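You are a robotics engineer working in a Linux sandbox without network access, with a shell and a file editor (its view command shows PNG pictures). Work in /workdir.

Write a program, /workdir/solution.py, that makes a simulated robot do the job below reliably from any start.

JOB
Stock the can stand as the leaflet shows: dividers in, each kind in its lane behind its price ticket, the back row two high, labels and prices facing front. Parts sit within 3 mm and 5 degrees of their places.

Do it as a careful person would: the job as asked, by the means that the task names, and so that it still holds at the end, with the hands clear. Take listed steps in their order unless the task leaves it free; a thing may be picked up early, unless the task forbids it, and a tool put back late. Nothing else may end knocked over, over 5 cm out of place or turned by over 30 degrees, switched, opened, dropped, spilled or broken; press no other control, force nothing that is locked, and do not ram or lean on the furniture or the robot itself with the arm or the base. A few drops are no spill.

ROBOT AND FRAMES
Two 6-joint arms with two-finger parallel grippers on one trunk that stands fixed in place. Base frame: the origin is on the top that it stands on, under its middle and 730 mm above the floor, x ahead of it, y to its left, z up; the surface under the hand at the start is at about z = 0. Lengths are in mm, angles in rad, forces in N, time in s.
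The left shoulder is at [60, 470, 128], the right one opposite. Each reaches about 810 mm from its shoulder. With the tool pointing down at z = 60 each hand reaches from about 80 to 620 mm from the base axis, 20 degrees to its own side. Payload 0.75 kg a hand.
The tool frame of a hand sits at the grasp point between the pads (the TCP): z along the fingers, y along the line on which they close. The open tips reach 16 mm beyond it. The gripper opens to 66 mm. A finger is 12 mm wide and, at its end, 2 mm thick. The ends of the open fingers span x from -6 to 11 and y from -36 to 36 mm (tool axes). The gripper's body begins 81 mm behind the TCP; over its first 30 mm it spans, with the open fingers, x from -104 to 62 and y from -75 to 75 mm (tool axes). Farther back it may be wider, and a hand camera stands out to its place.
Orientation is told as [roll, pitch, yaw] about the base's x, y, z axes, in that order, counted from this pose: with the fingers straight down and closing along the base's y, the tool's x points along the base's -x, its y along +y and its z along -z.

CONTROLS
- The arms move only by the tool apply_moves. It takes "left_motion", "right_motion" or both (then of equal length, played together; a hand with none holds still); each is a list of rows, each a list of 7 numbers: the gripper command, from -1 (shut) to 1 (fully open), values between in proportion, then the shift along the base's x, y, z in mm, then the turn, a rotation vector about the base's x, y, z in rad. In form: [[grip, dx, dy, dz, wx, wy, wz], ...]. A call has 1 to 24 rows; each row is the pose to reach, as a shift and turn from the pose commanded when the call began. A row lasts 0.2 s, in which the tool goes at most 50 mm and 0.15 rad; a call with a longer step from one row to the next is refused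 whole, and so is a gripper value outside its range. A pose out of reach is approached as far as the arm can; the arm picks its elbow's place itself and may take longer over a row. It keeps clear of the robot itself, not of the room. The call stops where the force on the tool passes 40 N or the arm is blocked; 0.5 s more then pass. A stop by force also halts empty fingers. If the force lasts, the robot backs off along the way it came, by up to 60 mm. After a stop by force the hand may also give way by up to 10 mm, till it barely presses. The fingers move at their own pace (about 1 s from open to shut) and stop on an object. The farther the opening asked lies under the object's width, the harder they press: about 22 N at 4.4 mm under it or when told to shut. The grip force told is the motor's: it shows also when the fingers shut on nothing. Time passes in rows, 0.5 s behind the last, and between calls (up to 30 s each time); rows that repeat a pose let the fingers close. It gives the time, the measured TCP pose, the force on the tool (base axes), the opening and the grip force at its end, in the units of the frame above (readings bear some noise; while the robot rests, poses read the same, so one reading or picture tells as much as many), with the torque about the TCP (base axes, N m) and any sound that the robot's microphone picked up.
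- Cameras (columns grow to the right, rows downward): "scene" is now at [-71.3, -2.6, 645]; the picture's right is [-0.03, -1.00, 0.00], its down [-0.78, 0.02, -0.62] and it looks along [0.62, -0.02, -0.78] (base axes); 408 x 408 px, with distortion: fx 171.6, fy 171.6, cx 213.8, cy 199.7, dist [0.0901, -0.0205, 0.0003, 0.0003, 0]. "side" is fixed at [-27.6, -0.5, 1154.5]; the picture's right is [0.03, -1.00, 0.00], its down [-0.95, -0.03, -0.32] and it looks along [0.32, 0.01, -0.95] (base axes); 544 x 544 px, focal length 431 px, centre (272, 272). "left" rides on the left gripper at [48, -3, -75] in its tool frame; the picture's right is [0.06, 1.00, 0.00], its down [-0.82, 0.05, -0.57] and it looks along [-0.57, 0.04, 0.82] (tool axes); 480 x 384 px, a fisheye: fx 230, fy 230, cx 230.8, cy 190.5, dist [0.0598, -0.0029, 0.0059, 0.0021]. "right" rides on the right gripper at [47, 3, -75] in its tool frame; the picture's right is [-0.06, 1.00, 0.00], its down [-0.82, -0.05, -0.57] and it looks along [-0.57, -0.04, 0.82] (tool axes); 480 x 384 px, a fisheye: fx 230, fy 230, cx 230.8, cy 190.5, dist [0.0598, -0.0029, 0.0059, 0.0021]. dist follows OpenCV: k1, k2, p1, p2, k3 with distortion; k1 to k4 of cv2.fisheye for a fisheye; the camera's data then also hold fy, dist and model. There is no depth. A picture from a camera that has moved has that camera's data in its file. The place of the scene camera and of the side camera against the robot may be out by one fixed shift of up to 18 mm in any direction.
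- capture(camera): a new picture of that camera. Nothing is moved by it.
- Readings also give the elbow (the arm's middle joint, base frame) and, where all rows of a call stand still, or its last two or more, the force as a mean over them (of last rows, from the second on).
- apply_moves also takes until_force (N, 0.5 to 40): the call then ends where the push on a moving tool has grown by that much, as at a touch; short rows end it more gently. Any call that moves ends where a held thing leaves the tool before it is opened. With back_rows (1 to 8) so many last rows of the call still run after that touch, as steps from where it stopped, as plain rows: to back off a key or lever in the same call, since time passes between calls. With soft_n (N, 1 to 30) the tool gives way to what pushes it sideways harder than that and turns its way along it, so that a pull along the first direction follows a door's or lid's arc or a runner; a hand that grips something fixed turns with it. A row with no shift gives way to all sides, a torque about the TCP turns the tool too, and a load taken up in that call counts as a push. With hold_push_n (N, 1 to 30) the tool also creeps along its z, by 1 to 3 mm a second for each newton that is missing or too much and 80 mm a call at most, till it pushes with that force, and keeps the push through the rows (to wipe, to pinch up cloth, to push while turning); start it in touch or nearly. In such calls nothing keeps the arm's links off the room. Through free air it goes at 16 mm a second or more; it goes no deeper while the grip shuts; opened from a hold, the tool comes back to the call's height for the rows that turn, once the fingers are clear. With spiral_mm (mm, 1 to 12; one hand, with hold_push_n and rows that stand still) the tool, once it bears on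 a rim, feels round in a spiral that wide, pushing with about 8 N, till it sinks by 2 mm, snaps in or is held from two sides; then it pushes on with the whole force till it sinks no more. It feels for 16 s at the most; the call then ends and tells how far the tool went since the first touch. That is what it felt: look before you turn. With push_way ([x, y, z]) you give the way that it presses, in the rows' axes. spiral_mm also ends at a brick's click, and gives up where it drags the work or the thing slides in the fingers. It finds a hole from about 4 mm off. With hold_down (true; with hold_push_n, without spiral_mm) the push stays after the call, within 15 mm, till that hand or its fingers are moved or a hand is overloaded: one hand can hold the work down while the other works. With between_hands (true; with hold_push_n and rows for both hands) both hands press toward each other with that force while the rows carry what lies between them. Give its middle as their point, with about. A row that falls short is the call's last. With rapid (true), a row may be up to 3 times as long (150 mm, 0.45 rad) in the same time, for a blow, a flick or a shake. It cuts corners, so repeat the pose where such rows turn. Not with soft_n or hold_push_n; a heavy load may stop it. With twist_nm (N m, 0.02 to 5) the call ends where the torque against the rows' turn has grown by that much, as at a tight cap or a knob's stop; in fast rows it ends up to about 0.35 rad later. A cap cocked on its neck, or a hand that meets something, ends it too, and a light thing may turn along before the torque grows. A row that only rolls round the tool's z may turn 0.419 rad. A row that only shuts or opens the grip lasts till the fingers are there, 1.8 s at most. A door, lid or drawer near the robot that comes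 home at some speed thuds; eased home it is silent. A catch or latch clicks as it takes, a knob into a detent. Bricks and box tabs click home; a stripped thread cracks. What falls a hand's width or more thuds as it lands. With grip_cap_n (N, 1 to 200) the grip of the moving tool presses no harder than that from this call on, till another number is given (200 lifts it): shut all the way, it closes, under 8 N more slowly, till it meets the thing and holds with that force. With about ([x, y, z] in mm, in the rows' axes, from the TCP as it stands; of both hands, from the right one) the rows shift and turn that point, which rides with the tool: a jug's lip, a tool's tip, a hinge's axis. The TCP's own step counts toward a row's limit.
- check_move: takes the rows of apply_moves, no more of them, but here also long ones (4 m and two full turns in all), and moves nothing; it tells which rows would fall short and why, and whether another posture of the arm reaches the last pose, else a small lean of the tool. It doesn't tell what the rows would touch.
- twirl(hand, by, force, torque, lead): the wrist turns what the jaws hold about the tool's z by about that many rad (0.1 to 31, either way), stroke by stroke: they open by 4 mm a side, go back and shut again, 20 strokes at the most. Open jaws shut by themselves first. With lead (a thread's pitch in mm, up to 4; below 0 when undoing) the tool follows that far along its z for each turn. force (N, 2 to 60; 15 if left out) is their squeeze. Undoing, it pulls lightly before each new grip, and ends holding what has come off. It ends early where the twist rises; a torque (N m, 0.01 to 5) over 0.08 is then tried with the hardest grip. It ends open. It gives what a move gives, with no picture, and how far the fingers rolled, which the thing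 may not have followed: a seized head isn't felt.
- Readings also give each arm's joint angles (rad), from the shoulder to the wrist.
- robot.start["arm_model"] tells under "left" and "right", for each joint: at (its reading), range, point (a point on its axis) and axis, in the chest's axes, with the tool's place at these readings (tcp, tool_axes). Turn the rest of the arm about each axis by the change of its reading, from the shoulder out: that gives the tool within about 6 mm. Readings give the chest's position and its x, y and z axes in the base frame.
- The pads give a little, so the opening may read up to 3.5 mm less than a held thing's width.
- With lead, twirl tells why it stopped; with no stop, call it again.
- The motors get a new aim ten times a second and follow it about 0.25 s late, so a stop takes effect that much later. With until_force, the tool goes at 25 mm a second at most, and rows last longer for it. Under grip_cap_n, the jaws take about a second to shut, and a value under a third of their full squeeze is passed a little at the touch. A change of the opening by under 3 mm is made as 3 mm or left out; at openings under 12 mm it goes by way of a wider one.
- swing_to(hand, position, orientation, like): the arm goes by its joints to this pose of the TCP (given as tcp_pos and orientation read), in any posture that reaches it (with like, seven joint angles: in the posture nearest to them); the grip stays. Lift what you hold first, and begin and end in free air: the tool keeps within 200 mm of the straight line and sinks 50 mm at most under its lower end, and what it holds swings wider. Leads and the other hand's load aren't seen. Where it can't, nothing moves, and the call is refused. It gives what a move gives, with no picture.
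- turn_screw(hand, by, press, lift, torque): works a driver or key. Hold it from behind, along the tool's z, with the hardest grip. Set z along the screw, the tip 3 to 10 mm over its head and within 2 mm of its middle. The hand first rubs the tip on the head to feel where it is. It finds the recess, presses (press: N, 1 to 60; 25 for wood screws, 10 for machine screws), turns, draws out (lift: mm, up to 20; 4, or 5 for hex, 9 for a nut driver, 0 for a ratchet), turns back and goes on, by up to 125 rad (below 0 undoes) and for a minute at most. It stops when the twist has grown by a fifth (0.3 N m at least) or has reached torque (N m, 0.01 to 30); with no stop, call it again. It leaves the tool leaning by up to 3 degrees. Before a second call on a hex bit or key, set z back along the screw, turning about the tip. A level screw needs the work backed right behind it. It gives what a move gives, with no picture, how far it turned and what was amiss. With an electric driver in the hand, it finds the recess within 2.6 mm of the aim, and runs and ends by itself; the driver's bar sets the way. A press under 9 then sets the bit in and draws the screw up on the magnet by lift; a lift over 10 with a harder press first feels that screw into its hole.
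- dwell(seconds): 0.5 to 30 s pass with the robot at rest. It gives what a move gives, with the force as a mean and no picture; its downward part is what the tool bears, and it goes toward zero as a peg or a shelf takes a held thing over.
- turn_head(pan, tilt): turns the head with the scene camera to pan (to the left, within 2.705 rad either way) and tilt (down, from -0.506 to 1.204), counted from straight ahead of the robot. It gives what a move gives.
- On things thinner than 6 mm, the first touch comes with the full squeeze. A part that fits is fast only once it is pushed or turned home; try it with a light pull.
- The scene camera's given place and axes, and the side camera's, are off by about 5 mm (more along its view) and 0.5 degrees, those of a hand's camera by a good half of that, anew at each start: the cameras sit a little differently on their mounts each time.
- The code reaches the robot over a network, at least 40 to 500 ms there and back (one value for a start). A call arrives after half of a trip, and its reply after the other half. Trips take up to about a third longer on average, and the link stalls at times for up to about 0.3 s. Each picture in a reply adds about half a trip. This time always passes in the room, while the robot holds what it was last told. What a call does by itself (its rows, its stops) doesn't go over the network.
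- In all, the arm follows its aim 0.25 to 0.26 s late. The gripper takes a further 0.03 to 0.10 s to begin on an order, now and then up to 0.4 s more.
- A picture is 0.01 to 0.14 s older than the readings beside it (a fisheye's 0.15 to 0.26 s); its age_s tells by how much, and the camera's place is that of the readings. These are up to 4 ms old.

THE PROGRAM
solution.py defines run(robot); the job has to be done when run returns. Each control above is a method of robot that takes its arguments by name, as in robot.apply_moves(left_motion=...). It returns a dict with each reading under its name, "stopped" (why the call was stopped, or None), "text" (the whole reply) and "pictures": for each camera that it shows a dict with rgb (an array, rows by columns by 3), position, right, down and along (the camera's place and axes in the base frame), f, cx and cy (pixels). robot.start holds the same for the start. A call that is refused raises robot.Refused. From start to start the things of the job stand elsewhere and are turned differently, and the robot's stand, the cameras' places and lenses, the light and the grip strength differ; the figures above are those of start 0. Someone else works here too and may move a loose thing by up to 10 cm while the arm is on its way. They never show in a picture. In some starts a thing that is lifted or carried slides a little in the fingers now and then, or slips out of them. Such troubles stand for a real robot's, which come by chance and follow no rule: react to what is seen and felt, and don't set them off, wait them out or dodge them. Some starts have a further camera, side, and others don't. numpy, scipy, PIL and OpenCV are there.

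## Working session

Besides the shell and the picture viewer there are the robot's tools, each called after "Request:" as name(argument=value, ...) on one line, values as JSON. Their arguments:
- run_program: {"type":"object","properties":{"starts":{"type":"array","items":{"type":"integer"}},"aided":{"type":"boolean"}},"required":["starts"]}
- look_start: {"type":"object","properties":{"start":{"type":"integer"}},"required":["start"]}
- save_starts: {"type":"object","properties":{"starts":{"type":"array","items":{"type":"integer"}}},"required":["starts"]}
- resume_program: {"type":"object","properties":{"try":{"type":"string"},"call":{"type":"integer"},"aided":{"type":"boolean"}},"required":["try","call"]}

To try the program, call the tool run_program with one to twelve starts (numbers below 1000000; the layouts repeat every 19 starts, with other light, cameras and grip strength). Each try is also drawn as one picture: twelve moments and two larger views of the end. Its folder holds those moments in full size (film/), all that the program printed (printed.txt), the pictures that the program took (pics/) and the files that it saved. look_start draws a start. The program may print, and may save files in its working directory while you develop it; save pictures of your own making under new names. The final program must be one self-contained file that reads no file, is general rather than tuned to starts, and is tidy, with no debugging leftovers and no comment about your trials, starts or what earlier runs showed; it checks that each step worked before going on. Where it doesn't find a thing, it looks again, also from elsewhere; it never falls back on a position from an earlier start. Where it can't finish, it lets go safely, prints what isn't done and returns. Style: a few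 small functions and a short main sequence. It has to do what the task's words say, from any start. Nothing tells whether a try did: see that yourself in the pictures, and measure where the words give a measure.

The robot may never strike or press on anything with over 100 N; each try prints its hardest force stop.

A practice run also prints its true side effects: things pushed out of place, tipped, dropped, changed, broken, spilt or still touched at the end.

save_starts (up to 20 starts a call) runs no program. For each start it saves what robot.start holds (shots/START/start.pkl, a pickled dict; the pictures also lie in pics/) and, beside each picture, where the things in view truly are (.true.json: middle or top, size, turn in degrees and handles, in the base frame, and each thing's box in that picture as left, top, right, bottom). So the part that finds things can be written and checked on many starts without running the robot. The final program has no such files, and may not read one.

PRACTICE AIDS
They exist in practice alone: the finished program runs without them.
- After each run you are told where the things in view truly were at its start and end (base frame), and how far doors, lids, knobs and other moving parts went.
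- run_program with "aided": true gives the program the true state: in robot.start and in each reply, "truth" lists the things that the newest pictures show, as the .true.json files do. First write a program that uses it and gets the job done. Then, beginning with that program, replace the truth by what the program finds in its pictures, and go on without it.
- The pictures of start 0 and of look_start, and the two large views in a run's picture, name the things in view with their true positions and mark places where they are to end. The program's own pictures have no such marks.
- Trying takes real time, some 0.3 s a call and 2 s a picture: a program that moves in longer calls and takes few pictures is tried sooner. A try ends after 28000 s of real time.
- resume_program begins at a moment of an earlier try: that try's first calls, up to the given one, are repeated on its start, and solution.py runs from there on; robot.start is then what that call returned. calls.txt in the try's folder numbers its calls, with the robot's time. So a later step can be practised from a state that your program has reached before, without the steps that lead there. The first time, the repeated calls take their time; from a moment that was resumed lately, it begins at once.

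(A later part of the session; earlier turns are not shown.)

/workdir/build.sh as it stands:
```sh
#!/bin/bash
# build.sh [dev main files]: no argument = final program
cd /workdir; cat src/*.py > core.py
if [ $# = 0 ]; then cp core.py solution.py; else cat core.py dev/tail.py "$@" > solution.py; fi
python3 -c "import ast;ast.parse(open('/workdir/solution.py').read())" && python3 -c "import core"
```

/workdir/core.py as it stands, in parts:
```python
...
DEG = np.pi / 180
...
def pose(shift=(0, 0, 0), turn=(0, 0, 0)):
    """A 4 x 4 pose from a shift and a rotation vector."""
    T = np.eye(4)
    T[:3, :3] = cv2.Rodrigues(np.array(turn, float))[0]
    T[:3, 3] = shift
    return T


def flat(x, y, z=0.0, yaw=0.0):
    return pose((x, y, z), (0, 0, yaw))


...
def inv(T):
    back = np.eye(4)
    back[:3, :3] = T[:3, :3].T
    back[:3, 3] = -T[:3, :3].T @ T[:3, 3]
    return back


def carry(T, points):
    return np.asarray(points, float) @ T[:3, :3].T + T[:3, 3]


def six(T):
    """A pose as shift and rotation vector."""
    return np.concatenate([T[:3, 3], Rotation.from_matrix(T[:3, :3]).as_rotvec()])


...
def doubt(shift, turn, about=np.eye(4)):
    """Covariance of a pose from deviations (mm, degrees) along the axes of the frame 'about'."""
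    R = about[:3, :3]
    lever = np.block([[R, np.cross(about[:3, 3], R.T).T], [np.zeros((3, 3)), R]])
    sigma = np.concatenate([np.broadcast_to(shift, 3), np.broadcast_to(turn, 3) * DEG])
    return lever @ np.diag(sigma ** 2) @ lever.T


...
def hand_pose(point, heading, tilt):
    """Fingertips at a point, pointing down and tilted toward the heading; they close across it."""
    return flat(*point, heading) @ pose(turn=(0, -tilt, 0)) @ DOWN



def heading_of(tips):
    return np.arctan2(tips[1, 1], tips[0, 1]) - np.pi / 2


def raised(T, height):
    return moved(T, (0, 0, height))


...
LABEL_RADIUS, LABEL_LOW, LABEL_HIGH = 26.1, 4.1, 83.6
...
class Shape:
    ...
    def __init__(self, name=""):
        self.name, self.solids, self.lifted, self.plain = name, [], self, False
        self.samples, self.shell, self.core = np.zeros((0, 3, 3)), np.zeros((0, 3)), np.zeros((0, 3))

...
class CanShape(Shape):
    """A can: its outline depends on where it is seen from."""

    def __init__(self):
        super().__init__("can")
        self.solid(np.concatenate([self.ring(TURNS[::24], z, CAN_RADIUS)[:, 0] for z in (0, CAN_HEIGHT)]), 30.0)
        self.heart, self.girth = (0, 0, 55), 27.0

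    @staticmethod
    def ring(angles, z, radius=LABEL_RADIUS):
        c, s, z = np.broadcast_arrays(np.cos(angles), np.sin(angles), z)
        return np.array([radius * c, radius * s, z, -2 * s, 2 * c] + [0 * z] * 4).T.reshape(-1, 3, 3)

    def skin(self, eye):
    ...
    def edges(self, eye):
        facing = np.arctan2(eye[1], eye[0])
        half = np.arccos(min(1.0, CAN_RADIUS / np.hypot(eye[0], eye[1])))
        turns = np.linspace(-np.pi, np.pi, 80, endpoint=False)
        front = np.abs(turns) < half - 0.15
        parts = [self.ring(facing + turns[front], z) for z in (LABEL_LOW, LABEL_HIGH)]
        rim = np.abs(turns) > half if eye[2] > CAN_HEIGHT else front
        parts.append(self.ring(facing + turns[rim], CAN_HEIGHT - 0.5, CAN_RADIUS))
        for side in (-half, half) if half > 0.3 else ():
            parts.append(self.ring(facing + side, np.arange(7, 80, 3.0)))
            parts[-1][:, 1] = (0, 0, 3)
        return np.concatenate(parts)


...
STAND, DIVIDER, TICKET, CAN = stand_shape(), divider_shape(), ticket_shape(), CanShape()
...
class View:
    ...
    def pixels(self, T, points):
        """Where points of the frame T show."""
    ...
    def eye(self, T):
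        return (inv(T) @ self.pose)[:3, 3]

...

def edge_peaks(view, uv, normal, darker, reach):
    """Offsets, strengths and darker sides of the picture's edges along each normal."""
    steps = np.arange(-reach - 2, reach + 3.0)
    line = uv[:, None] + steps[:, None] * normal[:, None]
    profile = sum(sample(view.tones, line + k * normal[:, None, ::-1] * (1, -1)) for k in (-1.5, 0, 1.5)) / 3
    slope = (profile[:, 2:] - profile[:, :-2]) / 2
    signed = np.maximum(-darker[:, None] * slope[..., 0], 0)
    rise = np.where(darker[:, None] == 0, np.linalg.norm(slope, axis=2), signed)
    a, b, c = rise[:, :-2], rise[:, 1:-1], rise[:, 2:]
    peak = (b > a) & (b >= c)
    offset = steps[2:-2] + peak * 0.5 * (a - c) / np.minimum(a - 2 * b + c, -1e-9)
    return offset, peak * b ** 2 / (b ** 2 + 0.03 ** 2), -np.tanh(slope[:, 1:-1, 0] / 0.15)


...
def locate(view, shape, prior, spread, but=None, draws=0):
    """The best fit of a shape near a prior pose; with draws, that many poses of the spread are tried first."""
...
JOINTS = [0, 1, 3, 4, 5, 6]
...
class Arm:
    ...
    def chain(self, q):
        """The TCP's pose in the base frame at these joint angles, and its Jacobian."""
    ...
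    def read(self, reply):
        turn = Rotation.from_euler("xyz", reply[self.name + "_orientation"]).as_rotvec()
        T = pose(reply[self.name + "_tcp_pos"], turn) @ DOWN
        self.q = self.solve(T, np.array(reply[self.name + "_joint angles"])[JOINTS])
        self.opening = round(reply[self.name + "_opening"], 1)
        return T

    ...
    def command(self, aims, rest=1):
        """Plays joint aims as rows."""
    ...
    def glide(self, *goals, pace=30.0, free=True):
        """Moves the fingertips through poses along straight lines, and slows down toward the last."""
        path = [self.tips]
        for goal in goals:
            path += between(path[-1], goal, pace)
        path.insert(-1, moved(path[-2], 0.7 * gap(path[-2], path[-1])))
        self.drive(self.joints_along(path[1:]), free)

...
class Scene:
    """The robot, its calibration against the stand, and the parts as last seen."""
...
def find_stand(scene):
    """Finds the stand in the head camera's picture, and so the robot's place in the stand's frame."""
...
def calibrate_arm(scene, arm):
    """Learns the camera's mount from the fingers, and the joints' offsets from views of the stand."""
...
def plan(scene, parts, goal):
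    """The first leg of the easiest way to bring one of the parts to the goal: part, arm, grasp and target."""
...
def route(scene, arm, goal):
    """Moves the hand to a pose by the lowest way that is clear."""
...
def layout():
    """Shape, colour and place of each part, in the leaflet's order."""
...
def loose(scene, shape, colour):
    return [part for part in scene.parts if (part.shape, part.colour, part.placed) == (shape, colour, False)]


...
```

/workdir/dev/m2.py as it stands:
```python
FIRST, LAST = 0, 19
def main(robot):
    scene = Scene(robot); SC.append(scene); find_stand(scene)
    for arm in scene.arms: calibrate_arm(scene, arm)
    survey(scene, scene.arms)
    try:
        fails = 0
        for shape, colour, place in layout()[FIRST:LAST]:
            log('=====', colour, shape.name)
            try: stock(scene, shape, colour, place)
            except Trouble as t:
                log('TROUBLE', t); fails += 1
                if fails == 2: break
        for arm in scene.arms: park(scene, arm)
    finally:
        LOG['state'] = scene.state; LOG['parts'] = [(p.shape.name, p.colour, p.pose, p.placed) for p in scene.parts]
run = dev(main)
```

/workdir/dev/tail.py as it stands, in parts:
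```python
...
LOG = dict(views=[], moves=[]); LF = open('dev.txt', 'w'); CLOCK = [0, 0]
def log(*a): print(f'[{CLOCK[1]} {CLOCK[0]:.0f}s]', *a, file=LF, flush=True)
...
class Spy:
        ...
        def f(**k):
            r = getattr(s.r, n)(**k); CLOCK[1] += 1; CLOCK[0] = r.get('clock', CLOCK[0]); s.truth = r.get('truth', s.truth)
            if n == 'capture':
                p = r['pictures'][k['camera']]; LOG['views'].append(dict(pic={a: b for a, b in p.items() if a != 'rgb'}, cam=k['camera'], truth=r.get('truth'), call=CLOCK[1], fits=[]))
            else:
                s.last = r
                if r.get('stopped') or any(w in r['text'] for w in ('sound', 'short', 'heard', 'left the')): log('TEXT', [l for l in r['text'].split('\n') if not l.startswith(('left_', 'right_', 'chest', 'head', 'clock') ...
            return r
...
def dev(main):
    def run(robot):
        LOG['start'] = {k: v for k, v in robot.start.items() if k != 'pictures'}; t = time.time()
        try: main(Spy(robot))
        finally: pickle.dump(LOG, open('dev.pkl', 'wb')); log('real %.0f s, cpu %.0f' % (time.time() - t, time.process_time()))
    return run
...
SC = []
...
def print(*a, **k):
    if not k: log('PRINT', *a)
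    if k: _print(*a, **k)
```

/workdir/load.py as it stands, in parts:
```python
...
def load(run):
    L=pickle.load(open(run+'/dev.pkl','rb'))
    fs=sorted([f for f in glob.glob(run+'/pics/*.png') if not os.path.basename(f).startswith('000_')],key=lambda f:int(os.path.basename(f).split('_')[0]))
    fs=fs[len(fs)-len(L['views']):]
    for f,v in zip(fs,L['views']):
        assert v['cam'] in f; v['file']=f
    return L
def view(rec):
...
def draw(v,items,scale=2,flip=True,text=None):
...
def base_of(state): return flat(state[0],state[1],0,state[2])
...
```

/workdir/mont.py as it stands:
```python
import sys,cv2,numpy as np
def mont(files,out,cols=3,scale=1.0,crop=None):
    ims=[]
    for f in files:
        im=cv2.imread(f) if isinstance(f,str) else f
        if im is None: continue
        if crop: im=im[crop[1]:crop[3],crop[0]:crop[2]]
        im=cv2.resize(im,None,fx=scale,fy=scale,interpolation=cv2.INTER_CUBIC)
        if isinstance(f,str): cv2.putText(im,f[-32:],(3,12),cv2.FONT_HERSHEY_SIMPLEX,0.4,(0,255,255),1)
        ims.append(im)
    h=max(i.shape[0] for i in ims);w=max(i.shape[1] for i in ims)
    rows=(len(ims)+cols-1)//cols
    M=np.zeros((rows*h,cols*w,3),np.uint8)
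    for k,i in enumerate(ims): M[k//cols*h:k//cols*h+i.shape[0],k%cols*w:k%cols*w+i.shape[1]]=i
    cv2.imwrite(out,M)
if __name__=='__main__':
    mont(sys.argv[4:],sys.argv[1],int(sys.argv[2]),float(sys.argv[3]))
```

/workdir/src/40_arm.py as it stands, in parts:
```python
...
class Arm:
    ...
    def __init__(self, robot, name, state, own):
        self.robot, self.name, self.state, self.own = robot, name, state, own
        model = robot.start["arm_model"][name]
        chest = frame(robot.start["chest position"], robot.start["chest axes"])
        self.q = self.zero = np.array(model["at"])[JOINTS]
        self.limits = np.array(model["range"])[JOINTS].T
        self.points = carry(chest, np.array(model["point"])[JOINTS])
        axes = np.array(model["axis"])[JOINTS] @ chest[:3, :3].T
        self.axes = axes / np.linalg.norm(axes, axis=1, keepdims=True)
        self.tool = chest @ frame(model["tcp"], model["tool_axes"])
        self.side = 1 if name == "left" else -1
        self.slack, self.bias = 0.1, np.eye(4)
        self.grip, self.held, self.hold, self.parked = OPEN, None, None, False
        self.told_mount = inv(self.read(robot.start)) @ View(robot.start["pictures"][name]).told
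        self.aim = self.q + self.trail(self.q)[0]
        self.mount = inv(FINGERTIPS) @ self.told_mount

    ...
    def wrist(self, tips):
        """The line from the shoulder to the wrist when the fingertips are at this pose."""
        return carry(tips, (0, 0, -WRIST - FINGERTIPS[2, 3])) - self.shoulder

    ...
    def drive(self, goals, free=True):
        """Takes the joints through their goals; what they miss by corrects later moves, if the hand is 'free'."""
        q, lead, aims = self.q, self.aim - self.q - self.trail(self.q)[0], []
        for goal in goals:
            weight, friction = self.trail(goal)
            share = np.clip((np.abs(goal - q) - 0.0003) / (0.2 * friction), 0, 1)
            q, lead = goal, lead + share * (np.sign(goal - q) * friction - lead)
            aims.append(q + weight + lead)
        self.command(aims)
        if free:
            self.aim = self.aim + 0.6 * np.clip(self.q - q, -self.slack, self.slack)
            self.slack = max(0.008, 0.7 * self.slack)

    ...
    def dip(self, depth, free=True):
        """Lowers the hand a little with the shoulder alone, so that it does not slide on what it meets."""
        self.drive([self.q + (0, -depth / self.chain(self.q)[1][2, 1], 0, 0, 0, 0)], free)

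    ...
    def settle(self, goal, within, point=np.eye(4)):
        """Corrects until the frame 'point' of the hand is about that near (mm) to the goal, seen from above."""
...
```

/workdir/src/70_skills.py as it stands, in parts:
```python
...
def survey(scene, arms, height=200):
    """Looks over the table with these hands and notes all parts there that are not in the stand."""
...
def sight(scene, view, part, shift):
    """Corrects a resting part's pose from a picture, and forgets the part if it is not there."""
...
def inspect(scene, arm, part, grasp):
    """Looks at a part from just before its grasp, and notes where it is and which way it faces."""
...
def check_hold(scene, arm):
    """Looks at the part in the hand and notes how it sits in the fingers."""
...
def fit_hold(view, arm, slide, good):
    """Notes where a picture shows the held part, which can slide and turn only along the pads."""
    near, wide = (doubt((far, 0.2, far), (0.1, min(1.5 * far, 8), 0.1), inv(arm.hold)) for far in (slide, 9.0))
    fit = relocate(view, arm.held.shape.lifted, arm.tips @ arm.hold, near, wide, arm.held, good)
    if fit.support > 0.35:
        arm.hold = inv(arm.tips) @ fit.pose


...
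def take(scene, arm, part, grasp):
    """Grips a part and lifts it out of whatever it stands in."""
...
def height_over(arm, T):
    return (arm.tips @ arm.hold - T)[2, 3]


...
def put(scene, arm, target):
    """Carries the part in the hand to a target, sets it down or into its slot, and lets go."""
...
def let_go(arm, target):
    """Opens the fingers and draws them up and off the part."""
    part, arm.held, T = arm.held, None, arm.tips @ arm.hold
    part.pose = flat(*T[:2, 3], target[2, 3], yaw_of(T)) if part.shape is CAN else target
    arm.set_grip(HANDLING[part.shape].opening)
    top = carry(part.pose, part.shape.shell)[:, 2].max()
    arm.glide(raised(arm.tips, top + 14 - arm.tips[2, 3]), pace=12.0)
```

```bash
cd /workdir
cat > t38.py <<'E'
from load import *
import sys
rows=[]
for run in sorted(glob.glob('runs/019_*')):
    L=pickle.load(open(run+'/dev.pkl','rb')); B=base_of(L['state'])
    for rec in L['views']:
        fs=[f for f in rec['fits'] if f['shape']=='CAN']
        if not rec.get('held') or len(fs)<2: continue
        hi=[f for f in fs if f['prior'][2,3]>120]; lo=[f for f in fs if f['prior'][2,3]<60]
        if not hi or not lo: continue
        H,Lo=hi[-1],lo[-1]
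        def tr(P):
            c=carry(P,(0,0,44)); ts=[(np.linalg.norm(carry(B,t['centre'])-c),i) for i,t in enumerate(rec['truth'])]; d,i=min(ts)
            return (carry(B,rec['truth'][i]['centre']),rec['truth'][i]) if d<15 else (None,None)
        (th,a),(tl,b)=tr(H['pose']),tr(Lo['pose'])
        if th is None or tl is None: continue
        cam=rec['pose'][:3,3]; d=Lo['pose'][:2,3]-cam[:2]; R=flat(0,0,0,np.arctan2(d[1],d[0]))[:3,:3]
        eh=(carry(H['pose'],(0,0,44))-th)@R; el=(carry(Lo['pose'],(0,0,44))-tl)@R
        tilt=six(H['pose'])[3:]@R/DEG
        rows.append((run[-2:],rec['held'][2],np.r_[eh-el,eh[2],tilt[:2],a['tilt'],H['support'],Lo['support'],Lo['amount'],np.linalg.norm(d),cam[2]-141]))
import collections
G=collections.defaultdict(list)
for r,c,v in rows: G[r,c].append(v)
np.set_printoptions(precision=2)
print('err rel(radial,cross,z) heldz tilt(2) truetilt supH supL amt dist height')
for k,v in G.items(): v=np.array(v); print(k,len(v),v.mean(0),'sd',v.std(0)[:3])
E
python3 t38.py
```

```text
err rel(radial,cross,z) heldz tilt(2) truetilt supH supL amt dist height
('t1', 'blue') 9 [ -1.19  -1.12   0.22   0.32  -0.01  -0.22   0.89   0.58   0.71  32.2   79.38 126.48] sd [1.25 0.43 0.26]
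('11', 'blue') 9 [ -0.38   0.12   0.62   0.74  -0.    -0.19   0.67   0.67   0.76  40.53  72.01 131.7 ] sd [1.02 0.49 0.39]
('t4', 'blue') 9 [  0.01  -0.64   0.9    1.03  -0.13   0.     0.44   0.56   0.8   27.97  82.62 124.57] sd [0.38 0.36 0.28]
('t8', 'blue') 9 [ -0.03  -0.21   0.42   0.43  -0.01   0.03   0.78   0.62   0.71  31.84  77.3  140.27] sd [0.62 0.46 0.43]
```

```bash
cd /workdir && cat > t39.py <<'E'
from load import *
from mont import mont
import sys
ims=[]
for run,k in [('019_start1',1),('019_start1',4),('019_start11',2),('019_start4',12)]:
    L=load('runs/'+run); n=0
    for rec in L['views']:
        fs=[f for f in rec['fits'] if f['shape']=='CAN']
        hi=[f for f in fs if f['prior'][2,3]>120]; lo=[f for f in fs if f['prior'][2,3]<60]
        if not rec.get('held') or not hi or not lo: continue
        n+=1
        if n==k:
            v=view(rec); im=draw(v,[(CAN,hi[-1]['pose'],(255,0,255)),(CAN,lo[-1]['pose'],(0,255,0))],3,flip=False)
            c=v.pixels(hi[-1]['pose'],[(0,0,30)])[0].astype(int)
            ims.append(im[max(0,c[1]-110)*3:(c[1]+90)*3,max(0,c[0]-110)*3:(c[0]+110)*3][::-1,::-1].copy()); break
mont(ims,'v/a.png',2)
E
python3 t39.py
```

```text
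(no output)
```

View /workdir/v/a.png

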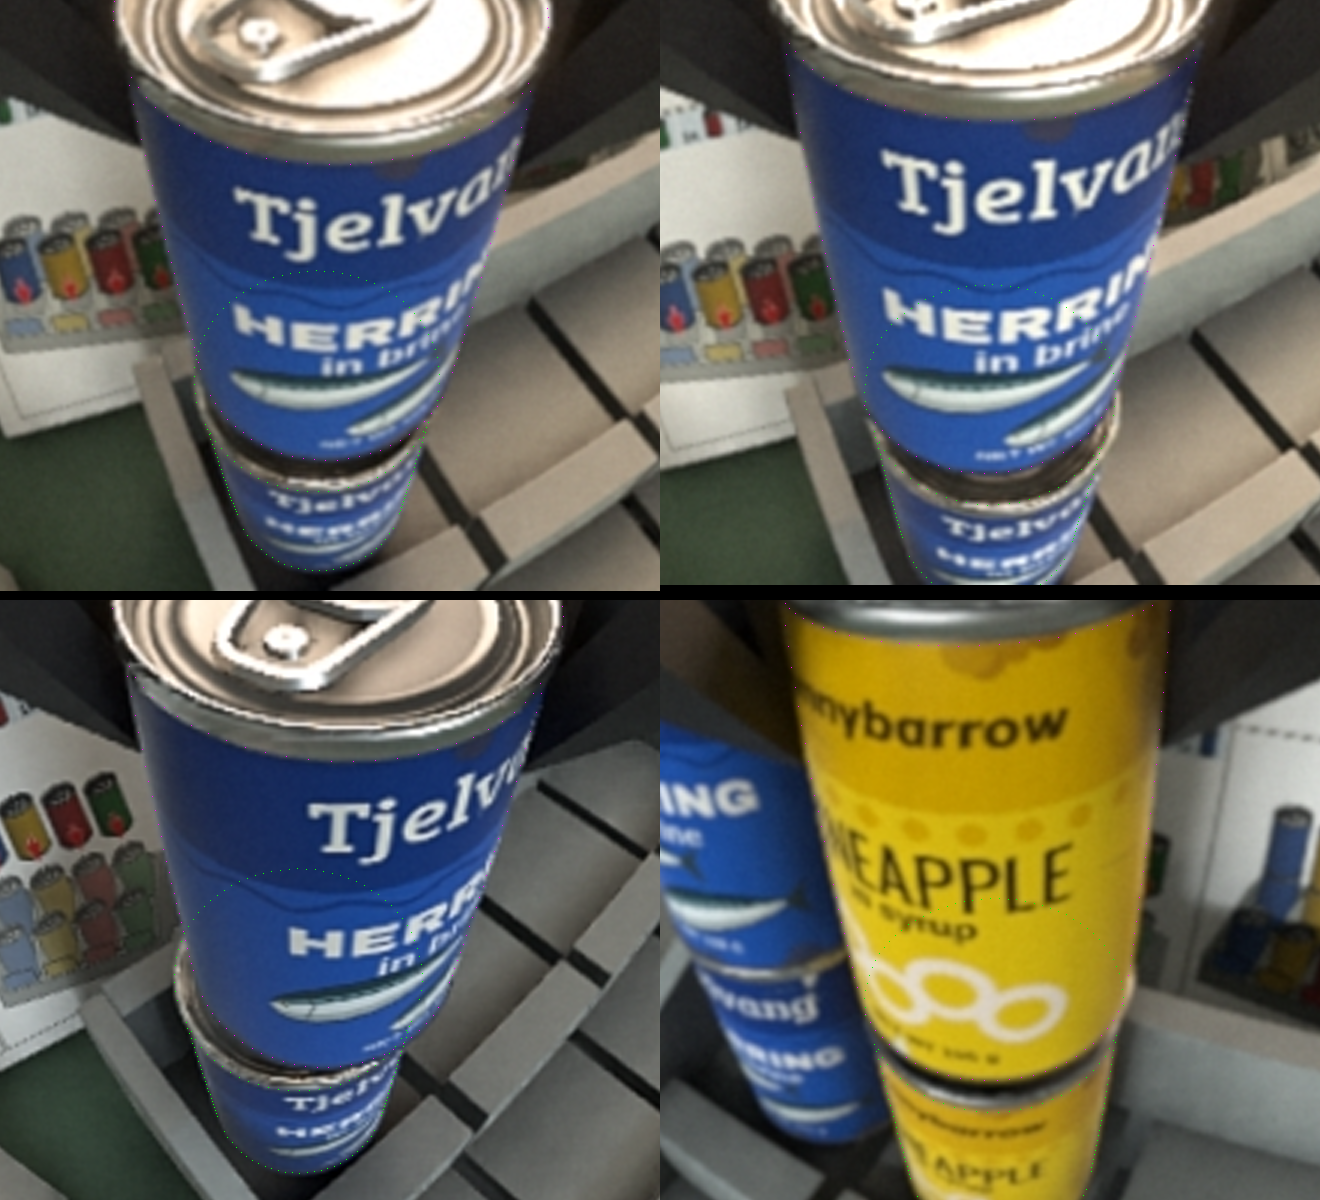

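```bash
cd /workdir && cat > dev/m4.py <<'E'
def main(robot):
    scene = Scene(robot); scene.state[:3] = -296, 29, 0; arm = scene.left; rng = np.random.default_rng(1); LOG['raw'] = []
    arm.glide(hand_pose((110, 90, 280), -40 * DEG, 20 * DEG)); arm.glide(hand_pose((110, 90, 260), -40 * DEG, 20 * DEG))
    def rec(tag, da):
        r = robot.last; w = np.r_[r['left_contact_force'], np.array(r['left_torque']) * 1000]
        LOG['raw'].append(dict(tag=tag, da=da, aim=arm.aim, q=arm.q, joints=r['left_joint angles'], pos=r['left_tcp_pos'], ori=r['left_orientation'], t=CLOCK[0], tau=arm.chain(arm.q)[1].T @ w / 1000))
    arm.read(robot.dwell(seconds=20)); rec('dwell', np.zeros(6))
    for roll in 0, 0.03, 0.06:
        for j in 2, 3, 4:
            for i in range(14):
                da = np.zeros(6); da[j] = 0.003 * (1 if i < 7 else -1); aim = arm.aim + da
                arm.command([aim + (0, 0, 0, 0, 0, roll), aim], rest=2); rec('r%.2f' % roll, da)
run = dev(main)
E
./build.sh dev/m4.py
cat > t37.py <<'E'
from load import *
import sys
R=pickle.load(open(sys.argv[1]+'/dev.pkl','rb'))['raw']; r0=R[0]; J=lambda r:np.array(r['joints'])[JOINTS]
np.set_printoptions(precision=2)
for r in R: print(r['tag'],((r['aim']-r0['aim'])*1e3).round().astype(int)[2:5],'J',((J(r)-J(r0))*1e3).round().astype(int),'tau',r['tau'])
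E
```

```text
(no output)
```

Request:
run_program(starts=[1], aided=true)

```text
start 1: the program ran to its end; ended at 246 s after 129 calls; force stops 0; side effects: none; picture: runs/022_start1/film.png
truly, at the start (base frame, mm): divider middle [371.0, 228.0, 52.0], turned -79.0 degrees; divider middle [377.0, 201.0, 52.0], turned -79.0 degrees; divider middle [382.0, 173.0, 52.0], turned -79.0 degrees; blue price ticket middle [284.0, -231.0, 27.0], turned -102.0 degrees; yellow price ticket middle [206.0, -214.0, 27.0], turned -102.0 degrees; red price ticket middle [323.0, -239.0, 27.0], turned -102.0 degrees; green price ticket middle [245.0, -223.0, 27.0], turned -102.0 degrees; herring can middle [249.0, 425.0, 48.0], turned -63.0 degrees; pineapple can middle [241.0, -489.0, 48.0], turned -50.0 degrees; tomato paste can middle [322.0, 333.0, 48.0], turned -95.0 degrees; baked beans can middle [323.0, -480.0, 48.0], turned -107.0 degrees; herring can middle [405.0, 324.0, 48.0], turned -145.0 degrees; pineapple can middle [396.0, -388.0, 48.0], turned -96.0 degrees; tomato paste can middle [331.0, 416.0, 48.0], turned -106.0 degrees; baked beans can middle [406.0, -470.0, 48.0], turned -133.0 degrees; herring can middle [414.0, 406.0, 48.0], turned -146.0 degrees
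truly, at the end (base frame, mm): divider middle [371.0, 228.0, 52.0], turned -79.0 degrees; divider middle [377.0, 201.0, 52.0], turned -79.0 degrees; divider middle [382.0, 173.0, 52.0], turned -79.0 degrees; blue price ticket middle [284.0, -231.0, 27.0], turned -102.0 degrees; yellow price ticket middle [206.0, -214.0, 27.0], turned -102.0 degrees; red price ticket middle [323.0, -239.0, 27.0], turned -102.0 degrees; green price ticket middle [245.0, -223.0, 27.0], turned -102.0 degrees; herring can middle [249.0, 425.0, 48.0], turned -63.0 degrees; pineapple can middle [241.0, -489.0, 48.0], turned -50.0 degrees; tomato paste can middle [322.0, 333.0, 48.0], turned -95.0 degrees; baked beans can middle [323.0, -480.0, 48.0], turned -107.0 degrees; herring can middle [405.0, 324.0, 48.0], turned -145.0 degrees; pineapple can middle [396.0, -388.0, 48.0], turned -96.0 degrees; tomato paste can middle [331.0, 416.0, 48.0], turned -106.0 degrees; baked beans can middle [406.0, -470.0, 48.0], turned -133.0 degrees; herring can middle [414.0, 406.0, 48.0], turned -146.0 degrees
```

```bash
cd /workdir && python3 t37.py runs/022_start1 | sed -E 's/ +/ /g; s/\[ /[/g'
```

```text
dwell [0 0 0] J [0 0 0 0 0 0] tau [0.22 0.17 -1.06 0.1 -1.18 0.02]
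r0.00 [3 0 0] J [0 0 2 0 -2 0] tau [0.26 -1.4 -3.36 -0. -2.57 -0.02]
r0.00 [6 0 0] J [0 -2 4 0 -2 0] tau [0.16 0.01 -1.32 0.01 -1.4 -0.04]
r0.00 [9 0 0] J [0 -2 11 0 -4 0] tau [-0.23 -1.49 -3.55 -0.16 -2.7 0.02]
r0.00 [12 0 0] J [0 -2 11 0 -4 0] tau [-0.17 1.47 0.7 0.02 -0.24 0.02]
r0.00 [15 0 0] J [0 -3 21 0 -7 0] tau [0.43 -1.62 -3.78 0.11 -2.84 0.01]
r0.00 [18 0 0] J [0 -3 23 0 -7 0] tau [0.03 -0.41 -1.92 -0.04 -1.74 0.02]
r0.00 [21 0 0] J [0 -5 30 0 -9 0] tau [0.17 -0.04 -1.01 0.05 -0.96 -0.02]
r0.00 [18 0 0] J [0 -5 30 0 -9 0] tau [0.32 0.41 -0.51 0.16 -0.77 0.02]
r0.00 [15 0 0] J [0 -5 23 0 -4 0] tau [-0.13 2.46 2.78 0.05 1.31 -0.02]
r0.00 [12 0 0] J [0 -5 18 3 -2 0] tau [0.21 1.34 1.4 0.09 0.74 0.03]
r0.00 [9 0 0] J [0 -7 11 3 0 0] tau [-0.05 1.99 2.69 0.07 1.57 0. ]
r0.00 [6 0 0] J [0 -7 7 3 1 0] tau [-0.1 2.27 2.6 0.12 1.33 0.02]
r0.00 [3 0 0] J [0 -7 2 2 3 0] tau [-0.1 0.67 0.36 0.02 0.07 -0. ]
r0.00 [0 0 0] J [0 -7 2 2 3 0] tau [0.13 0.9 1.33 0.12 0.86 -0.02]
r0.00 [0 3 0] J [0 -7 0 2 3 0] tau [-0.1 1.18 1.09 0.08 0.45 0.01]
r0.00 [0 6 0] J [0 -7 -1 2 3 0] tau [-0.58 1.07 1.06 -0.16 0.53 -0.01]
r0.00 [0 9 0] J [0 -7 0 9 -2 0] tau [0.07 -2.01 -3.33 -0.02 -2.2 0.01]
r0.00 [0 12 0] J [0 -9 2 9 -2 0] tau [0.15 -1.45 -2.76 0.08 -1.95 0. ]
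r0.00 [0 15 0] J [0 -9 2 10 -2 0] tau [0.07 0.52 -0.4 -0.04 -0.77 0. ]
r0.00 [0 18 0] J [0 -9 2 10 0 0] tau [0.11 0.91 1.5 0.04 0.94 -0.03]
r0.00 [0 21 0] J [0 -9 2 17 -4 0] tau [-0.01 -0.11 -0.46 -0.07 -0.5 -0.02]
r0.00 [0 18 0] J [0 -9 2 19 -4 0] tau [0.11 -0.03 -0.43 0.01 -0.53 0.03]
r0.00 [0 15 0] J [0 -10 2 19 -4 0] tau [-0.49 -0.07 -0.43 -0.22 -0.5 -0.01]
r0.00 [0 12 0] J [0 -10 2 14 -2 0] tau [-0.3 1.02 1.08 -0. 0.41 0.04]
r0.00 [0 9 0] J [0 -10 2 12 -2 -1] tau [0.1 -0.5 -0.92 0.05 -0.67 0.04]
r0.00 [0 6 0] J [0 -10 2 12 -2 -1] tau [0.15 -0.16 -0.58 0.08 -0.51 0.01]
r0.00 [0 3 0] J [0 -10 2 5 -2 2] tau [0.12 0.46 -0.34 0.1 -0.66 -0.01]
r0.00 [0 0 0] J [0 -10 2 5 -2 2] tau [0.45 0.51 -0.1 0.22 -0.43 0. ]
r0.00 [0 0 3] J [-1 -10 2 5 -2 2] tau [0.28 0.07 -0.33 0.14 -0.42 0. ]
r0.00 [0 0 6] J [-1 -12 6 0 -2 2] tau [-0.21 1.17 1.65 0.03 0.92 0.05]
r0.00 [0 0 9] J [-1 -12 4 0 5 2] tau [0.38 1.4 1.83 0.22 0.98 -0.03]
r0.00 [0 0 12] J [-1 -12 4 0 5 2] tau [-0.58 0.55 0.66 -0.14 0.3 0.01]
r0.00 [0 0 15] J [0 -12 2 0 10 2] tau [-0.34 0.93 1.49 -0.08 0.92 -0.01]
r0.00 [0 0 18] J [0 -12 2 0 10 2] tau [0.03 -0.56 -1.26 0.03 -0.97 0.01]
r0.00 [0 0 21] J [0 -12 2 0 12 2] tau [-0.1 0.37 0. -0.02 -0.33 0.01]
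r0.00 [0 0 18] J [0 -12 2 0 17 2] tau [-0.86 1.92 3.12 -0.2 2.05 -0.01]
r0.00 [0 0 15] J [0 -12 0 0 19 2] tau [-0.4 1.37 2.06 -0.09 1.33 -0. ]
r0.00 [0 0 12] J [0 -12 0 0 10 2] tau [-0.58 0.26 0.35 -0.18 0.27 0.01]
r0.00 [0 0 9] J [0 -12 0 0 10 2] tau [-0.48 -0.15 0. -0.13 0.12 -0.01]
r0.00 [0 0 6] J [0 -12 2 0 3 2] tau [-0.27 -1.34 -2.75 -0.15 -1.99 0.03]
r0.00 [0 0 3] J [0 -12 2 0 1 2] tau [-0.11 -0.8 -0.95 -0.04 -0.45 -0.03]
r0.00 [0 0 0] J [0 -12 0 0 1 2] tau [-0.47 2.41 3.41 -0.02 2.08 0.01]
r0.03 [3 0 0] J [0 -12 0 0 1 4] tau [0.43 1.21 1.66 0.18 0.93 0.04]
r0.03 [6 0 0] J [0 -12 9 0 -6 9] tau [0.14 0.68 0.59 0.06 0.15 0.01]
r0.03 [9 0 0] J [0 -14 16 0 -9 4] tau [-0.09 -1.59 -3.02 -0.08 -2.12 0.06]
r0.03 [12 0 0] J [0 -14 20 2 -9 6] tau [-0.05 0.16 -0.41 -0.08 -0.63 0.05]
r0.03 [15 0 0] J [0 -14 21 2 -7 2] tau [0.06 0.63 0.3 0.03 -0.01 0.01]
r0.03 [18 0 0] J [0 -14 21 0 -4 4] tau [-0.33 -0.45 -1.34 -0.08 -1.01 0.03]
r0.03 [21 0 0] J [0 -14 27 0 -4 4] tau [-0.21 0.97 1.58 -0.06 0.97 0.02]
r0.03 [18 0 0] J [0 -14 30 0 -9 9] tau [0.34 -0.83 -1.54 0.14 -1.07 0.01]
r0.03 [15 0 0] J [0 -14 21 0 -2 0] tau [-0.29 2.15 3.28 0.04 2.05 0.03]
r0.03 [12 0 0] J [0 -14 21 2 -7 2] tau [0.21 -0.67 -1.5 0.01 -1.06 0.01]
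r0.03 [9 0 0] J [0 -14 20 0 -7 6] tau [0.02 1.07 1.14 0.1 0.48 0. ]
r0.03 [6 0 0] J [0 -16 18 2 -7 2] tau [-0.06 -0.14 -0.31 -0.03 -0.16 0.07]
r0.03 [3 0 0] J [0 -16 18 3 -7 9] tau [-0.07 1.02 0.85 0.11 0.34 0.06]
r0.03 [0 0 0] J [0 -16 11 2 -6 6] tau [-0.16 1.23 1.32 -0.07 0.73 0.01]
r0.03 [0 3 0] J [0 -16 9 2 -6 2] tau [-0.21 2.43 3.28 0.03 1.96 -0.01]
r0.03 [0 6 0] J [0 -16 7 5 -6 7] tau [-0.21 0.83 1.12 0.01 0.63 0. ]
r0.03 [0 9 0] J [0 -16 6 10 0 2] tau [0.03 2.44 3.63 0.07 2.38 0.01]
r0.03 [0 12 0] J [0 -16 4 10 0 0] tau [-0.06 0.67 1.1 0.04 0.81 0.02]
r0.03 [0 15 0] J [-1 -16 4 17 0 2] tau [-0.19 0.94 1.23 -0.07 0.78 0.01]
r0.03 [0 18 0] J [-1 -16 2 17 1 2] tau [-0.1 2.12 3.59 0.02 2.42 0.03]
r0.03 [0 21 0] J [-1 -16 -6 21 7 2] tau [-0.39 0.32 0.27 -0.2 0.1 0.03]
r0.03 [0 18 0] J [-1 -16 -1 21 0 0] tau [0.4 -0.32 -0.67 0.07 -0.52 0.02]
r0.03 [0 15 0] J [-1 -16 -1 16 0 4] tau [0. 1.12 1.79 -0.01 1.15 0.01]
r0.03 [0 12 0] J [-1 -16 -1 16 -2 2] tau [0.19 -0.26 -0.42 0.11 -0.32 0.04]
r0.03 [0 9 0] J [-1 -16 -1 10 -2 0] tau [0.27 -0.71 -0.77 0.04 -0.4 0.02]
r0.03 [0 6 0] J [-1 -16 0 9 -2 2] tau [0.44 -0.61 -0.78 0.13 -0.47 0.03]
r0.03 [0 3 0] J [-1 -16 0 5 -2 0] tau [0.71 -0.26 -0.65 0.21 -0.53 0.03]
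r0.03 [0 0 0] J [-1 -16 2 -2 -4 2] tau [0.32 -0.7 -0.99 0.14 -0.64 0.04]
r0.03 [0 0 3] J [-1 -16 2 0 -4 2] tau [-0.03 -1.41 -2.59 -0.12 -1.86 0.02]
r0.03 [0 0 6] J [-1 -16 -3 2 10 6] tau [-0.48 1.69 3.55 -0. 2.61 0.03]
r0.03 [0 0 9] J [-1 -16 0 2 3 6] tau [0.8 -1.27 -2.5 0.16 -1.8 0.03]
r0.03 [0 0 12] J [-1 -16 2 0 8 4] tau [0.42 -1.76 -2.96 0.04 -1.98 0.05]
r0.03 [0 0 15] J [-1 -16 2 0 8 4] tau [0.49 -1.64 -2.69 0.08 -1.77 -0.01]
r0.03 [0 0 18] J [-1 -16 4 0 12 2] tau [-0.27 -0.86 -1.29 -0.1 -0.7 0.02]
r0.03 [0 0 21] J [-1 -16 0 2 21 2] tau [-0.21 2.32 3.72 -0.01 2.44 0.03]
r0.03 [0 0 18] J [-1 -16 0 0 17 6] tau [0.16 -0.91 -1. 0.08 -0.4 0. ]
r0.03 [0 0 15] J [-1 -16 0 0 15 6] tau [0.63 0.44 1.13 0.23 0.86 0. ]
r0.03 [0 0 12] J [-1 -16 2 0 7 4] tau [0.25 -1.6 -2.71 0.04 -1.77 0. ]
r0.03 [0 0 9] J [-1 -16 4 2 7 0] tau [-0.35 1.46 1.89 -0.09 1.06 0.07]
r0.03 [0 0 6] J [-1 -16 2 0 5 6] tau [-0.18 -0.63 -0.96 -0.03 -0.52 0.02]
r0.03 [0 0 3] J [-1 -16 4 -2 3 7] tau [-0.48 -1.04 -1.3 -0.16 -0.64 0. ]
r0.03 [0 0 0] J [-1 -16 13 0 -11 7] tau [0.28 -1.67 -3.02 -0. -2.05 0.02]
r0.06 [3 0 0] J [-1 -16 13 0 -7 2] tau [0.22 -0.47 -1.34 0.07 -1. 0.06]
r0.06 [6 0 0] J [-1 -16 13 0 -7 4] tau [0.37 -1.05 -1.43 0.12 -0.85 0.03]
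r0.06 [9 0 0] J [-1 -17 14 0 -6 6] tau [0.32 0.92 1.61 0.14 1.01 0.03]
r0.06 [12 0 0] J [-1 -17 14 0 -6 4] tau [0.15 -0.16 -0.37 -0.01 -0.27 -0.04]
r0.06 [15 0 0] J [-1 -17 14 0 -2 6] tau [-0.15 -1.2 -1.33 -0. -0.55 0.03]
r0.06 [18 0 0] J [-1 -17 16 3 -2 2] tau [-0.03 -1.07 -1.3 -0.08 -0.75 0.04]
r0.06 [21 0 0] J [-1 -17 32 0 -9 2] tau [0.83 0.31 0.22 0.27 -0.09 0.04]
r0.06 [18 0 0] J [-1 -17 25 0 -4 4] tau [0.27 -0.47 -0.66 0.08 -0.27 0.03]
r0.06 [15 0 0] J [-1 -17 25 3 -4 2] tau [-0.08 1.45 1.75 -0.02 0.98 0.05]
r0.06 [12 0 0] J [-1 -17 18 2 -2 4] tau [-0.12 0.65 0.36 -0.08 0.07 0.02]
r0.06 [9 0 0] J [-1 -17 14 2 0 2] tau [0.07 2.58 3.84 0.17 2.38 0.01]
r0.06 [6 0 0] J [-1 -17 13 2 -6 6] tau [0.41 -0.99 -1.81 0.05 -1.17 0.03]
r0.06 [3 0 0] J [-1 -17 9 2 -4 6] tau [0.03 2.46 3.68 0.2 2.29 0.03]
r0.06 [0 0 0] J [-1 -17 9 2 -6 0] tau [-0.36 1.24 2.65 -0.1 1.91 0.02]
r0.06 [0 3 0] J [-1 -17 7 3 -4 7] tau [-0.27 0.44 0.78 -0.04 0.59 0.01]
r0.06 [0 6 0] J [-1 -17 6 7 -4 2] tau [0.27 -0.83 -1.62 0.05 -1.07 0.04]
r0.06 [0 9 0] J [-1 -17 6 9 -4 6] tau [0.37 1.3 2.02 0.12 1.22 -0.02]
r0.06 [0 12 0] J [-1 -17 7 10 -9 4] tau [-0.15 -0.19 -0.29 -0.11 -0.3 0.01]
r0.06 [0 15 0] J [-1 -17 7 12 -7 2] tau [0.07 0.83 1.05 0.05 0.54 0.03]
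r0.06 [0 18 0] J [-1 -17 7 19 -6 4] tau [-0.83 1.58 1.67 -0.21 0.74 0.04]
r0.06 [0 21 0] J [0 -17 6 21 -6 4] tau [-0.4 0.63 1.27 -0.05 0.84 0.06]
r0.06 [0 18 0] J [0 -17 4 19 0 6] tau [-0.17 1.85 2.99 0.09 1.97 0.04]
r0.06 [0 15 0] J [0 -17 -1 17 1 0] tau [0.31 1.98 3.64 0.19 2.54 -0. ]
r0.06 [0 12 0] J [0 -17 -1 12 0 6] tau [0.23 -0.64 -0.39 0.14 -0.05 0.04]
r0.06 [0 9 0] J [0 -17 6 9 -6 2] tau [-0.47 0.45 0.48 -0.16 0.21 0.03]
r0.06 [0 6 0] J [-1 -17 4 7 0 2] tau [0.04 2. 3.14 0.09 2.03 -0.02]
r0.06 [0 3 0] J [-1 -17 4 5 -4 4] tau [0.17 -0.85 -1.12 0.09 -0.63 0.05]
r0.06 [0 0 0] J [-1 -17 4 0 -4 0] tau [-0.12 1.15 1.1 -0.03 0.39 0.02]
r0.06 [0 0 3] J [-1 -17 7 0 -6 2] tau [0.04 -0.67 -1.4 -0.01 -1.07 0.02]
r0.06 [0 0 6] J [-1 -17 7 -2 1 4] tau [-0.69 0.38 0.49 -0.22 0.33 0.02]
r0.06 [0 0 9] J [-1 -17 4 0 5 -1] tau [0.03 0.51 0.58 0.05 0.37 0.05]
r0.06 [0 0 12] J [-1 -17 2 0 8 4] tau [-0.71 1.18 1.88 -0.27 1.23 0. ]
r0.06 [0 0 15] J [-1 -17 4 0 8 4] tau [0.01 -1.55 -2.61 -0.05 -1.7 0.03]
r0.06 [0 0 18] J [-1 -17 6 3 10 2] tau [0.1 0.69 1.56 0.1 1.11 -0.01]
r0.06 [0 0 21] J [-1 -17 4 2 19 0] tau [0.25 2.35 3.75 0.19 2.46 -0.01]
r0.06 [0 0 18] J [-1 -17 0 2 15 2] tau [-0.03 1.42 1.93 -0.05 1.13 0. ]
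r0.06 [0 0 15] J [-1 -17 0 2 15 0] tau [-0.2 1.35 2.63 0.03 1.93 0.01]
r0.06 [0 0 12] J [-1 -16 -1 3 15 2] tau [-0.47 1.73 3.01 -0.04 2.07 0.02]
r0.06 [0 0 9] J [-1 -16 2 2 5 4] tau [0.07 -0.29 -0.69 0.06 -0.57 -0.01]
r0.06 [0 0 6] J [-1 -16 2 0 5 6] tau [-0.1 0.44 0.88 0.06 0.65 0.04]
r0.06 [0 0 3] J [-1 -16 2 0 0 0] tau [-0.33 0.63 1.12 -0.07 0.73 0.05]
r0.06 [0 0 0] J [-1 -16 2 0 -4 4] tau [-0.43 1.07 1.36 -0.06 0.74 0.04]
```

```bash
cd /workdir
cp core.py core_old.py && python3 - <<'E'
import re
p='src/20_shapes.py'; s=open(p).read()
s=s.replace('''        self.name, self.solids, self.lifted, self.plain = name, [], self, False
''','''        self.name, self.solids, self.lifted, self.plain, self.vivid = name, [], self, False, False
''')
s=s.replace('''    """A can: its outline depends on where it is seen from."""''','''    """A can: its outline depends on where it is seen from, and its label's ends are told by their vivid side."""''')
s=s.replace('''        self.heart, self.girth = (0, 0, 55), 27.0

    @staticmethod
    def ring(angles, z, radius=LABEL_RADIUS):
        c, s, z = np.broadcast_arrays(np.cos(angles), np.sin(angles), z)
        return np.array([radius * c, radius * s, z, -2 * s, 2 * c] + [0 * z] * 4).T.reshape(-1, 3, 3)
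''','''        self.heart, self.girth, self.vivid = (0, 0, 55), 27.0, True

    @staticmethod
    def ring(angles, z, radius=LABEL_RADIUS, label=0):
        c, s, z, o = np.broadcast_arrays(np.cos(angles), np.sin(angles), z, 0.0)
        return np.array([radius * c, radius * s, z, -2 * s, 2 * c, o, o, o, o + label]).T.reshape(-1, 3, 3)
''')
s=s.replace('''[self.ring(facing + turns[front], z) for z in (LABEL_LOW, LABEL_HIGH)]''','''[self.ring(facing + turns[front], z, label=side) for z, side in ((LABEL_LOW, 1), (LABEL_HIGH, -1))]''')
open(p,'w').write(s)
p='src/30_vision.py'; s=open(p).read()
s=s.replace('def edge_peaks(view, uv, normal, darker, reach):','def edge_peaks(view, uv, normal, darker, reach, vivid):')
s=s.replace('''    signed = np.maximum(-darker[:, None] * slope[..., 0], 0)
''','''    depth = np.hypot(profile[..., 1], profile[..., 2]) if vivid else -profile[..., 0]
    signed = np.maximum(darker[:, None] * (depth[:, 2:] - depth[:, :-2]) / 2, 0)
''')
s=s.replace('edge_peaks(view, uv, normal, darker, reach)\n','edge_peaks(view, uv, normal, darker, reach, shape.vivid)\n')
open(p,'w').write(s)
E
./build.sh dev/m2.py
cat > t40.py <<'E'
from load import *
import sys,collections
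G=collections.defaultdict(list)
CROSS=float(sys.argv[1]) if len(sys.argv)>1 else 1.0
for run in sorted(glob.glob('runs/019_*')):
    L=load(run); B=base_of(L['state'])
    for rec in L['views']:
        fs=[f for f in rec['fits'] if f['shape']=='CAN']
        hi=[f for f in fs if f['prior'][2,3]>120]; lo=[f for f in fs if f['prior'][2,3]<60]
        if not rec.get('held') or not hi or not lo or rec['held'][2]!='blue': continue
        v=view(rec); H0=hi[-1]['pose']; hold=rec['held'][1]
        H=locate(v,CAN,H0,doubt((1.5,CROSS,1.5),(0.3,2,0.1),inv(hold)),'held')
        v.in_hand[1]=('held',CAN,inv(v.pose)@H.pose,1.0)
        key=[a[0] for a in v.around if a[1] is CAN and np.linalg.norm((a[2]-lo[-1]['prior'])[:3,3])<1][0]
        Lo=locate(v,CAN,lo[-1]['prior'],doubt((2,2,0.3),(0.1,0.1,0.05)),key,draws=600)
        def tr(P):
            c=carry(P,(0,0,44)); d,i=min((np.linalg.norm(carry(B,t['centre'])-c),i) for i,t in enumerate(rec['truth']))
            return carry(B,rec['truth'][i]['centre'])
        cam=rec['pose'][:3,3]; d=Lo.pose[:2,3]-cam[:2]; R=flat(0,0,0,np.arctan2(d[1],d[0]))[:3,:3]
        eh=(carry(H.pose,(0,0,44))-tr(H.pose))@R; el=(carry(Lo.pose,(0,0,44))-tr(Lo.pose))@R
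        G[run[-2:]].append(np.r_[eh-el,eh[:2],six(inv(H0)@H.pose)[:3]@inv(H0)[:3,:3]@R,H.support,Lo.support,Lo.amount])
np.set_printoptions(precision=2)
for k,v in G.items(): v=np.array(v); print(k,len(v),v.mean(0),'sd',v.std(0)[:5])
print(np.array(G['t1'])[:,:3].T)
E
python3 t40.py 1.0
```

```text
t1 9 [-0.03 -0.62  0.2  -1.73  1.37  0.39  0.48 -0.01  0.63  0.62 40.88] sd [1.3  0.43 0.25 0.34 0.37]
11 9 [ 0.3   0.05  0.58 -1.31  3.04  0.07 -0.24 -0.05  0.68  0.7  48.01] sd [0.57 0.45 0.38 0.4  0.29]
t4 9 [ 0.14 -0.47  0.9  -4.07 -0.89  0.25  0.41  0.02  0.65  0.74 42.16] sd [0.37 0.36 0.23 0.21 0.18]
t8 9 [ 0.28 -0.02  0.39 -0.24  2.44  0.61  0.2  -0.02  0.65  0.62 42.2 ] sd [0.54 0.47 0.45 0.32 0.3 ]
[[-0.33 -3.48  0.72  0.23  0.73  0.2   0.32 -0.02  1.33]
 [-0.31 -1.18  0.17 -0.3  -0.85 -0.93 -0.76 -1.14 -0.28]
 [-0.04 -0.12  0.54 -0.01  0.35  0.01  0.16  0.6   0.36]]
```

```bash
cd /workdir && python3 - <<'E'
p='src/40_arm.py'; s=open(p).read()
s=s.replace('''        self.command(aims)
        if free:''','''        self.command(aims + [aims[-1]] * 2 * self.ease + [q + weight + lead * (0, 1, 0, 0, 0, 0)] * self.ease)
        if free:''')
s=s.replace("self.slack, self.bias = 0.1, np.eye(4)","self.slack, self.bias, self.ease = 0.1, np.eye(4), False")
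open(p,'w').write(s)
p='src/70_skills.py'; s=open(p).read()
s=s.replace('''    near, wide = (doubt((far, 0.2, far), (0.1, min(1.5 * far, 8), 0.1), inv(arm.hold)) for far in (slide, 9.0))''','''    aside, roll = (0.8, 0.3) if arm.held.shape is CAN else (0.2, 0.1)
    near, wide = (doubt((far, aside, far), (roll, min(1.5 * far, 8), roll), inv(arm.hold)) for far in (slide, 9.0))''')
open(p,'w').write(s)
E
cat > dev/m3.py <<'E'
def main(robot):
    scene = Scene(robot); SC.append(scene); find_stand(scene)
    for arm in scene.arms: calibrate_arm(scene, arm)
    survey(scene, scene.arms); L = layout(); LOG['pecks'] = []
    try:
        for lane in 0, 1, 2, 3:
            shape, colour, place = L[7 + lane]; log('=====', colour)
            try:
                part, arm, grasp, target = plan(scene, loose(scene, shape, colour), place)
                if target is not place: continue
                inspect(scene, arm, part, grasp); take(scene, arm, part, grasp); put(scene, arm, target); inspect(scene, arm, part, grasp)
                lower = part; lower.placed = True; top = raised(place, 88); first = lower.pose
                part, arm, grasp, target = plan(scene, loose(scene, shape, colour), top)
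                if target is not top: continue
                inspect(scene, arm, part, grasp); take(scene, arm, part, grasp)
                route(scene, arm, raised(top, 22) @ inv(arm.hold)); sight(scene, check_hold(scene, arm), lower, 1.0); log('FIRST', (lower.pose - first)[:3, 3])
                for trial in range(22):
                    arm.ease = bool(trial // 2 % 2); c = CLOCK[1]
                    rim = flat(*lower.pose[:2, 3], 141)
                    arm.glide(raised(rim, 7) @ inv(arm.hold), pace=12.0); view = check_hold(scene, arm); sight(scene, view, lower, 1.0)
                    rim = flat(*lower.pose[:2, 3], 141); hov = CLOCK[1]
                    arm.settle(raised(rim, 6), 0.7, arm.hold); off = (arm.tips @ arm.hold - rim)[:3, 3]
                    arm.dip(height_over(arm, rim) + 5.5, free=False); mid = (arm.tips @ arm.hold - rim)[:3, 3]
                    if -2 < mid[2]: arm.dip(mid[2] + 4, free=False)
                    end = (arm.tips @ arm.hold - rim)[:3, 3]; tilt = six(arm.tips @ arm.hold)[3:5] / DEG; view = check_hold(scene, arm); end2 = (arm.tips @ arm.hold - rim)[:3, 3]
                    log('TRIAL', colour, int(arm.ease), 'from', off, 'mid', mid, 'to', end, 'seen', end2, 'calls', CLOCK[1] - c, 'low', (lower.pose - first)[:2, 3])
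                    LOG['pecks'].append(dict(colour=colour, arm=arm.name, ease=arm.ease, off=off, mid=mid, end=end, seen=end2, low=(lower.pose - first)[:2, 3], heading=heading_of(arm.tips), hov=hov, call=CLOCK[1], tilt=tilt, reach=np.linalg.norm(arm.wrist(arm.tips))))
                    if trial > 11 and end2[2] < -2: break
                    arm.dip(-10, free=False)
                arm.ease = False; let_go(arm, raised(top, -4)); part.placed = True
            except Trouble as t:
                log('TROUBLE', t); break
    finally:
        LOG['state'] = scene.state
run = dev(main)
E
./build.sh dev/m3.py
```

```text
(no output)
```

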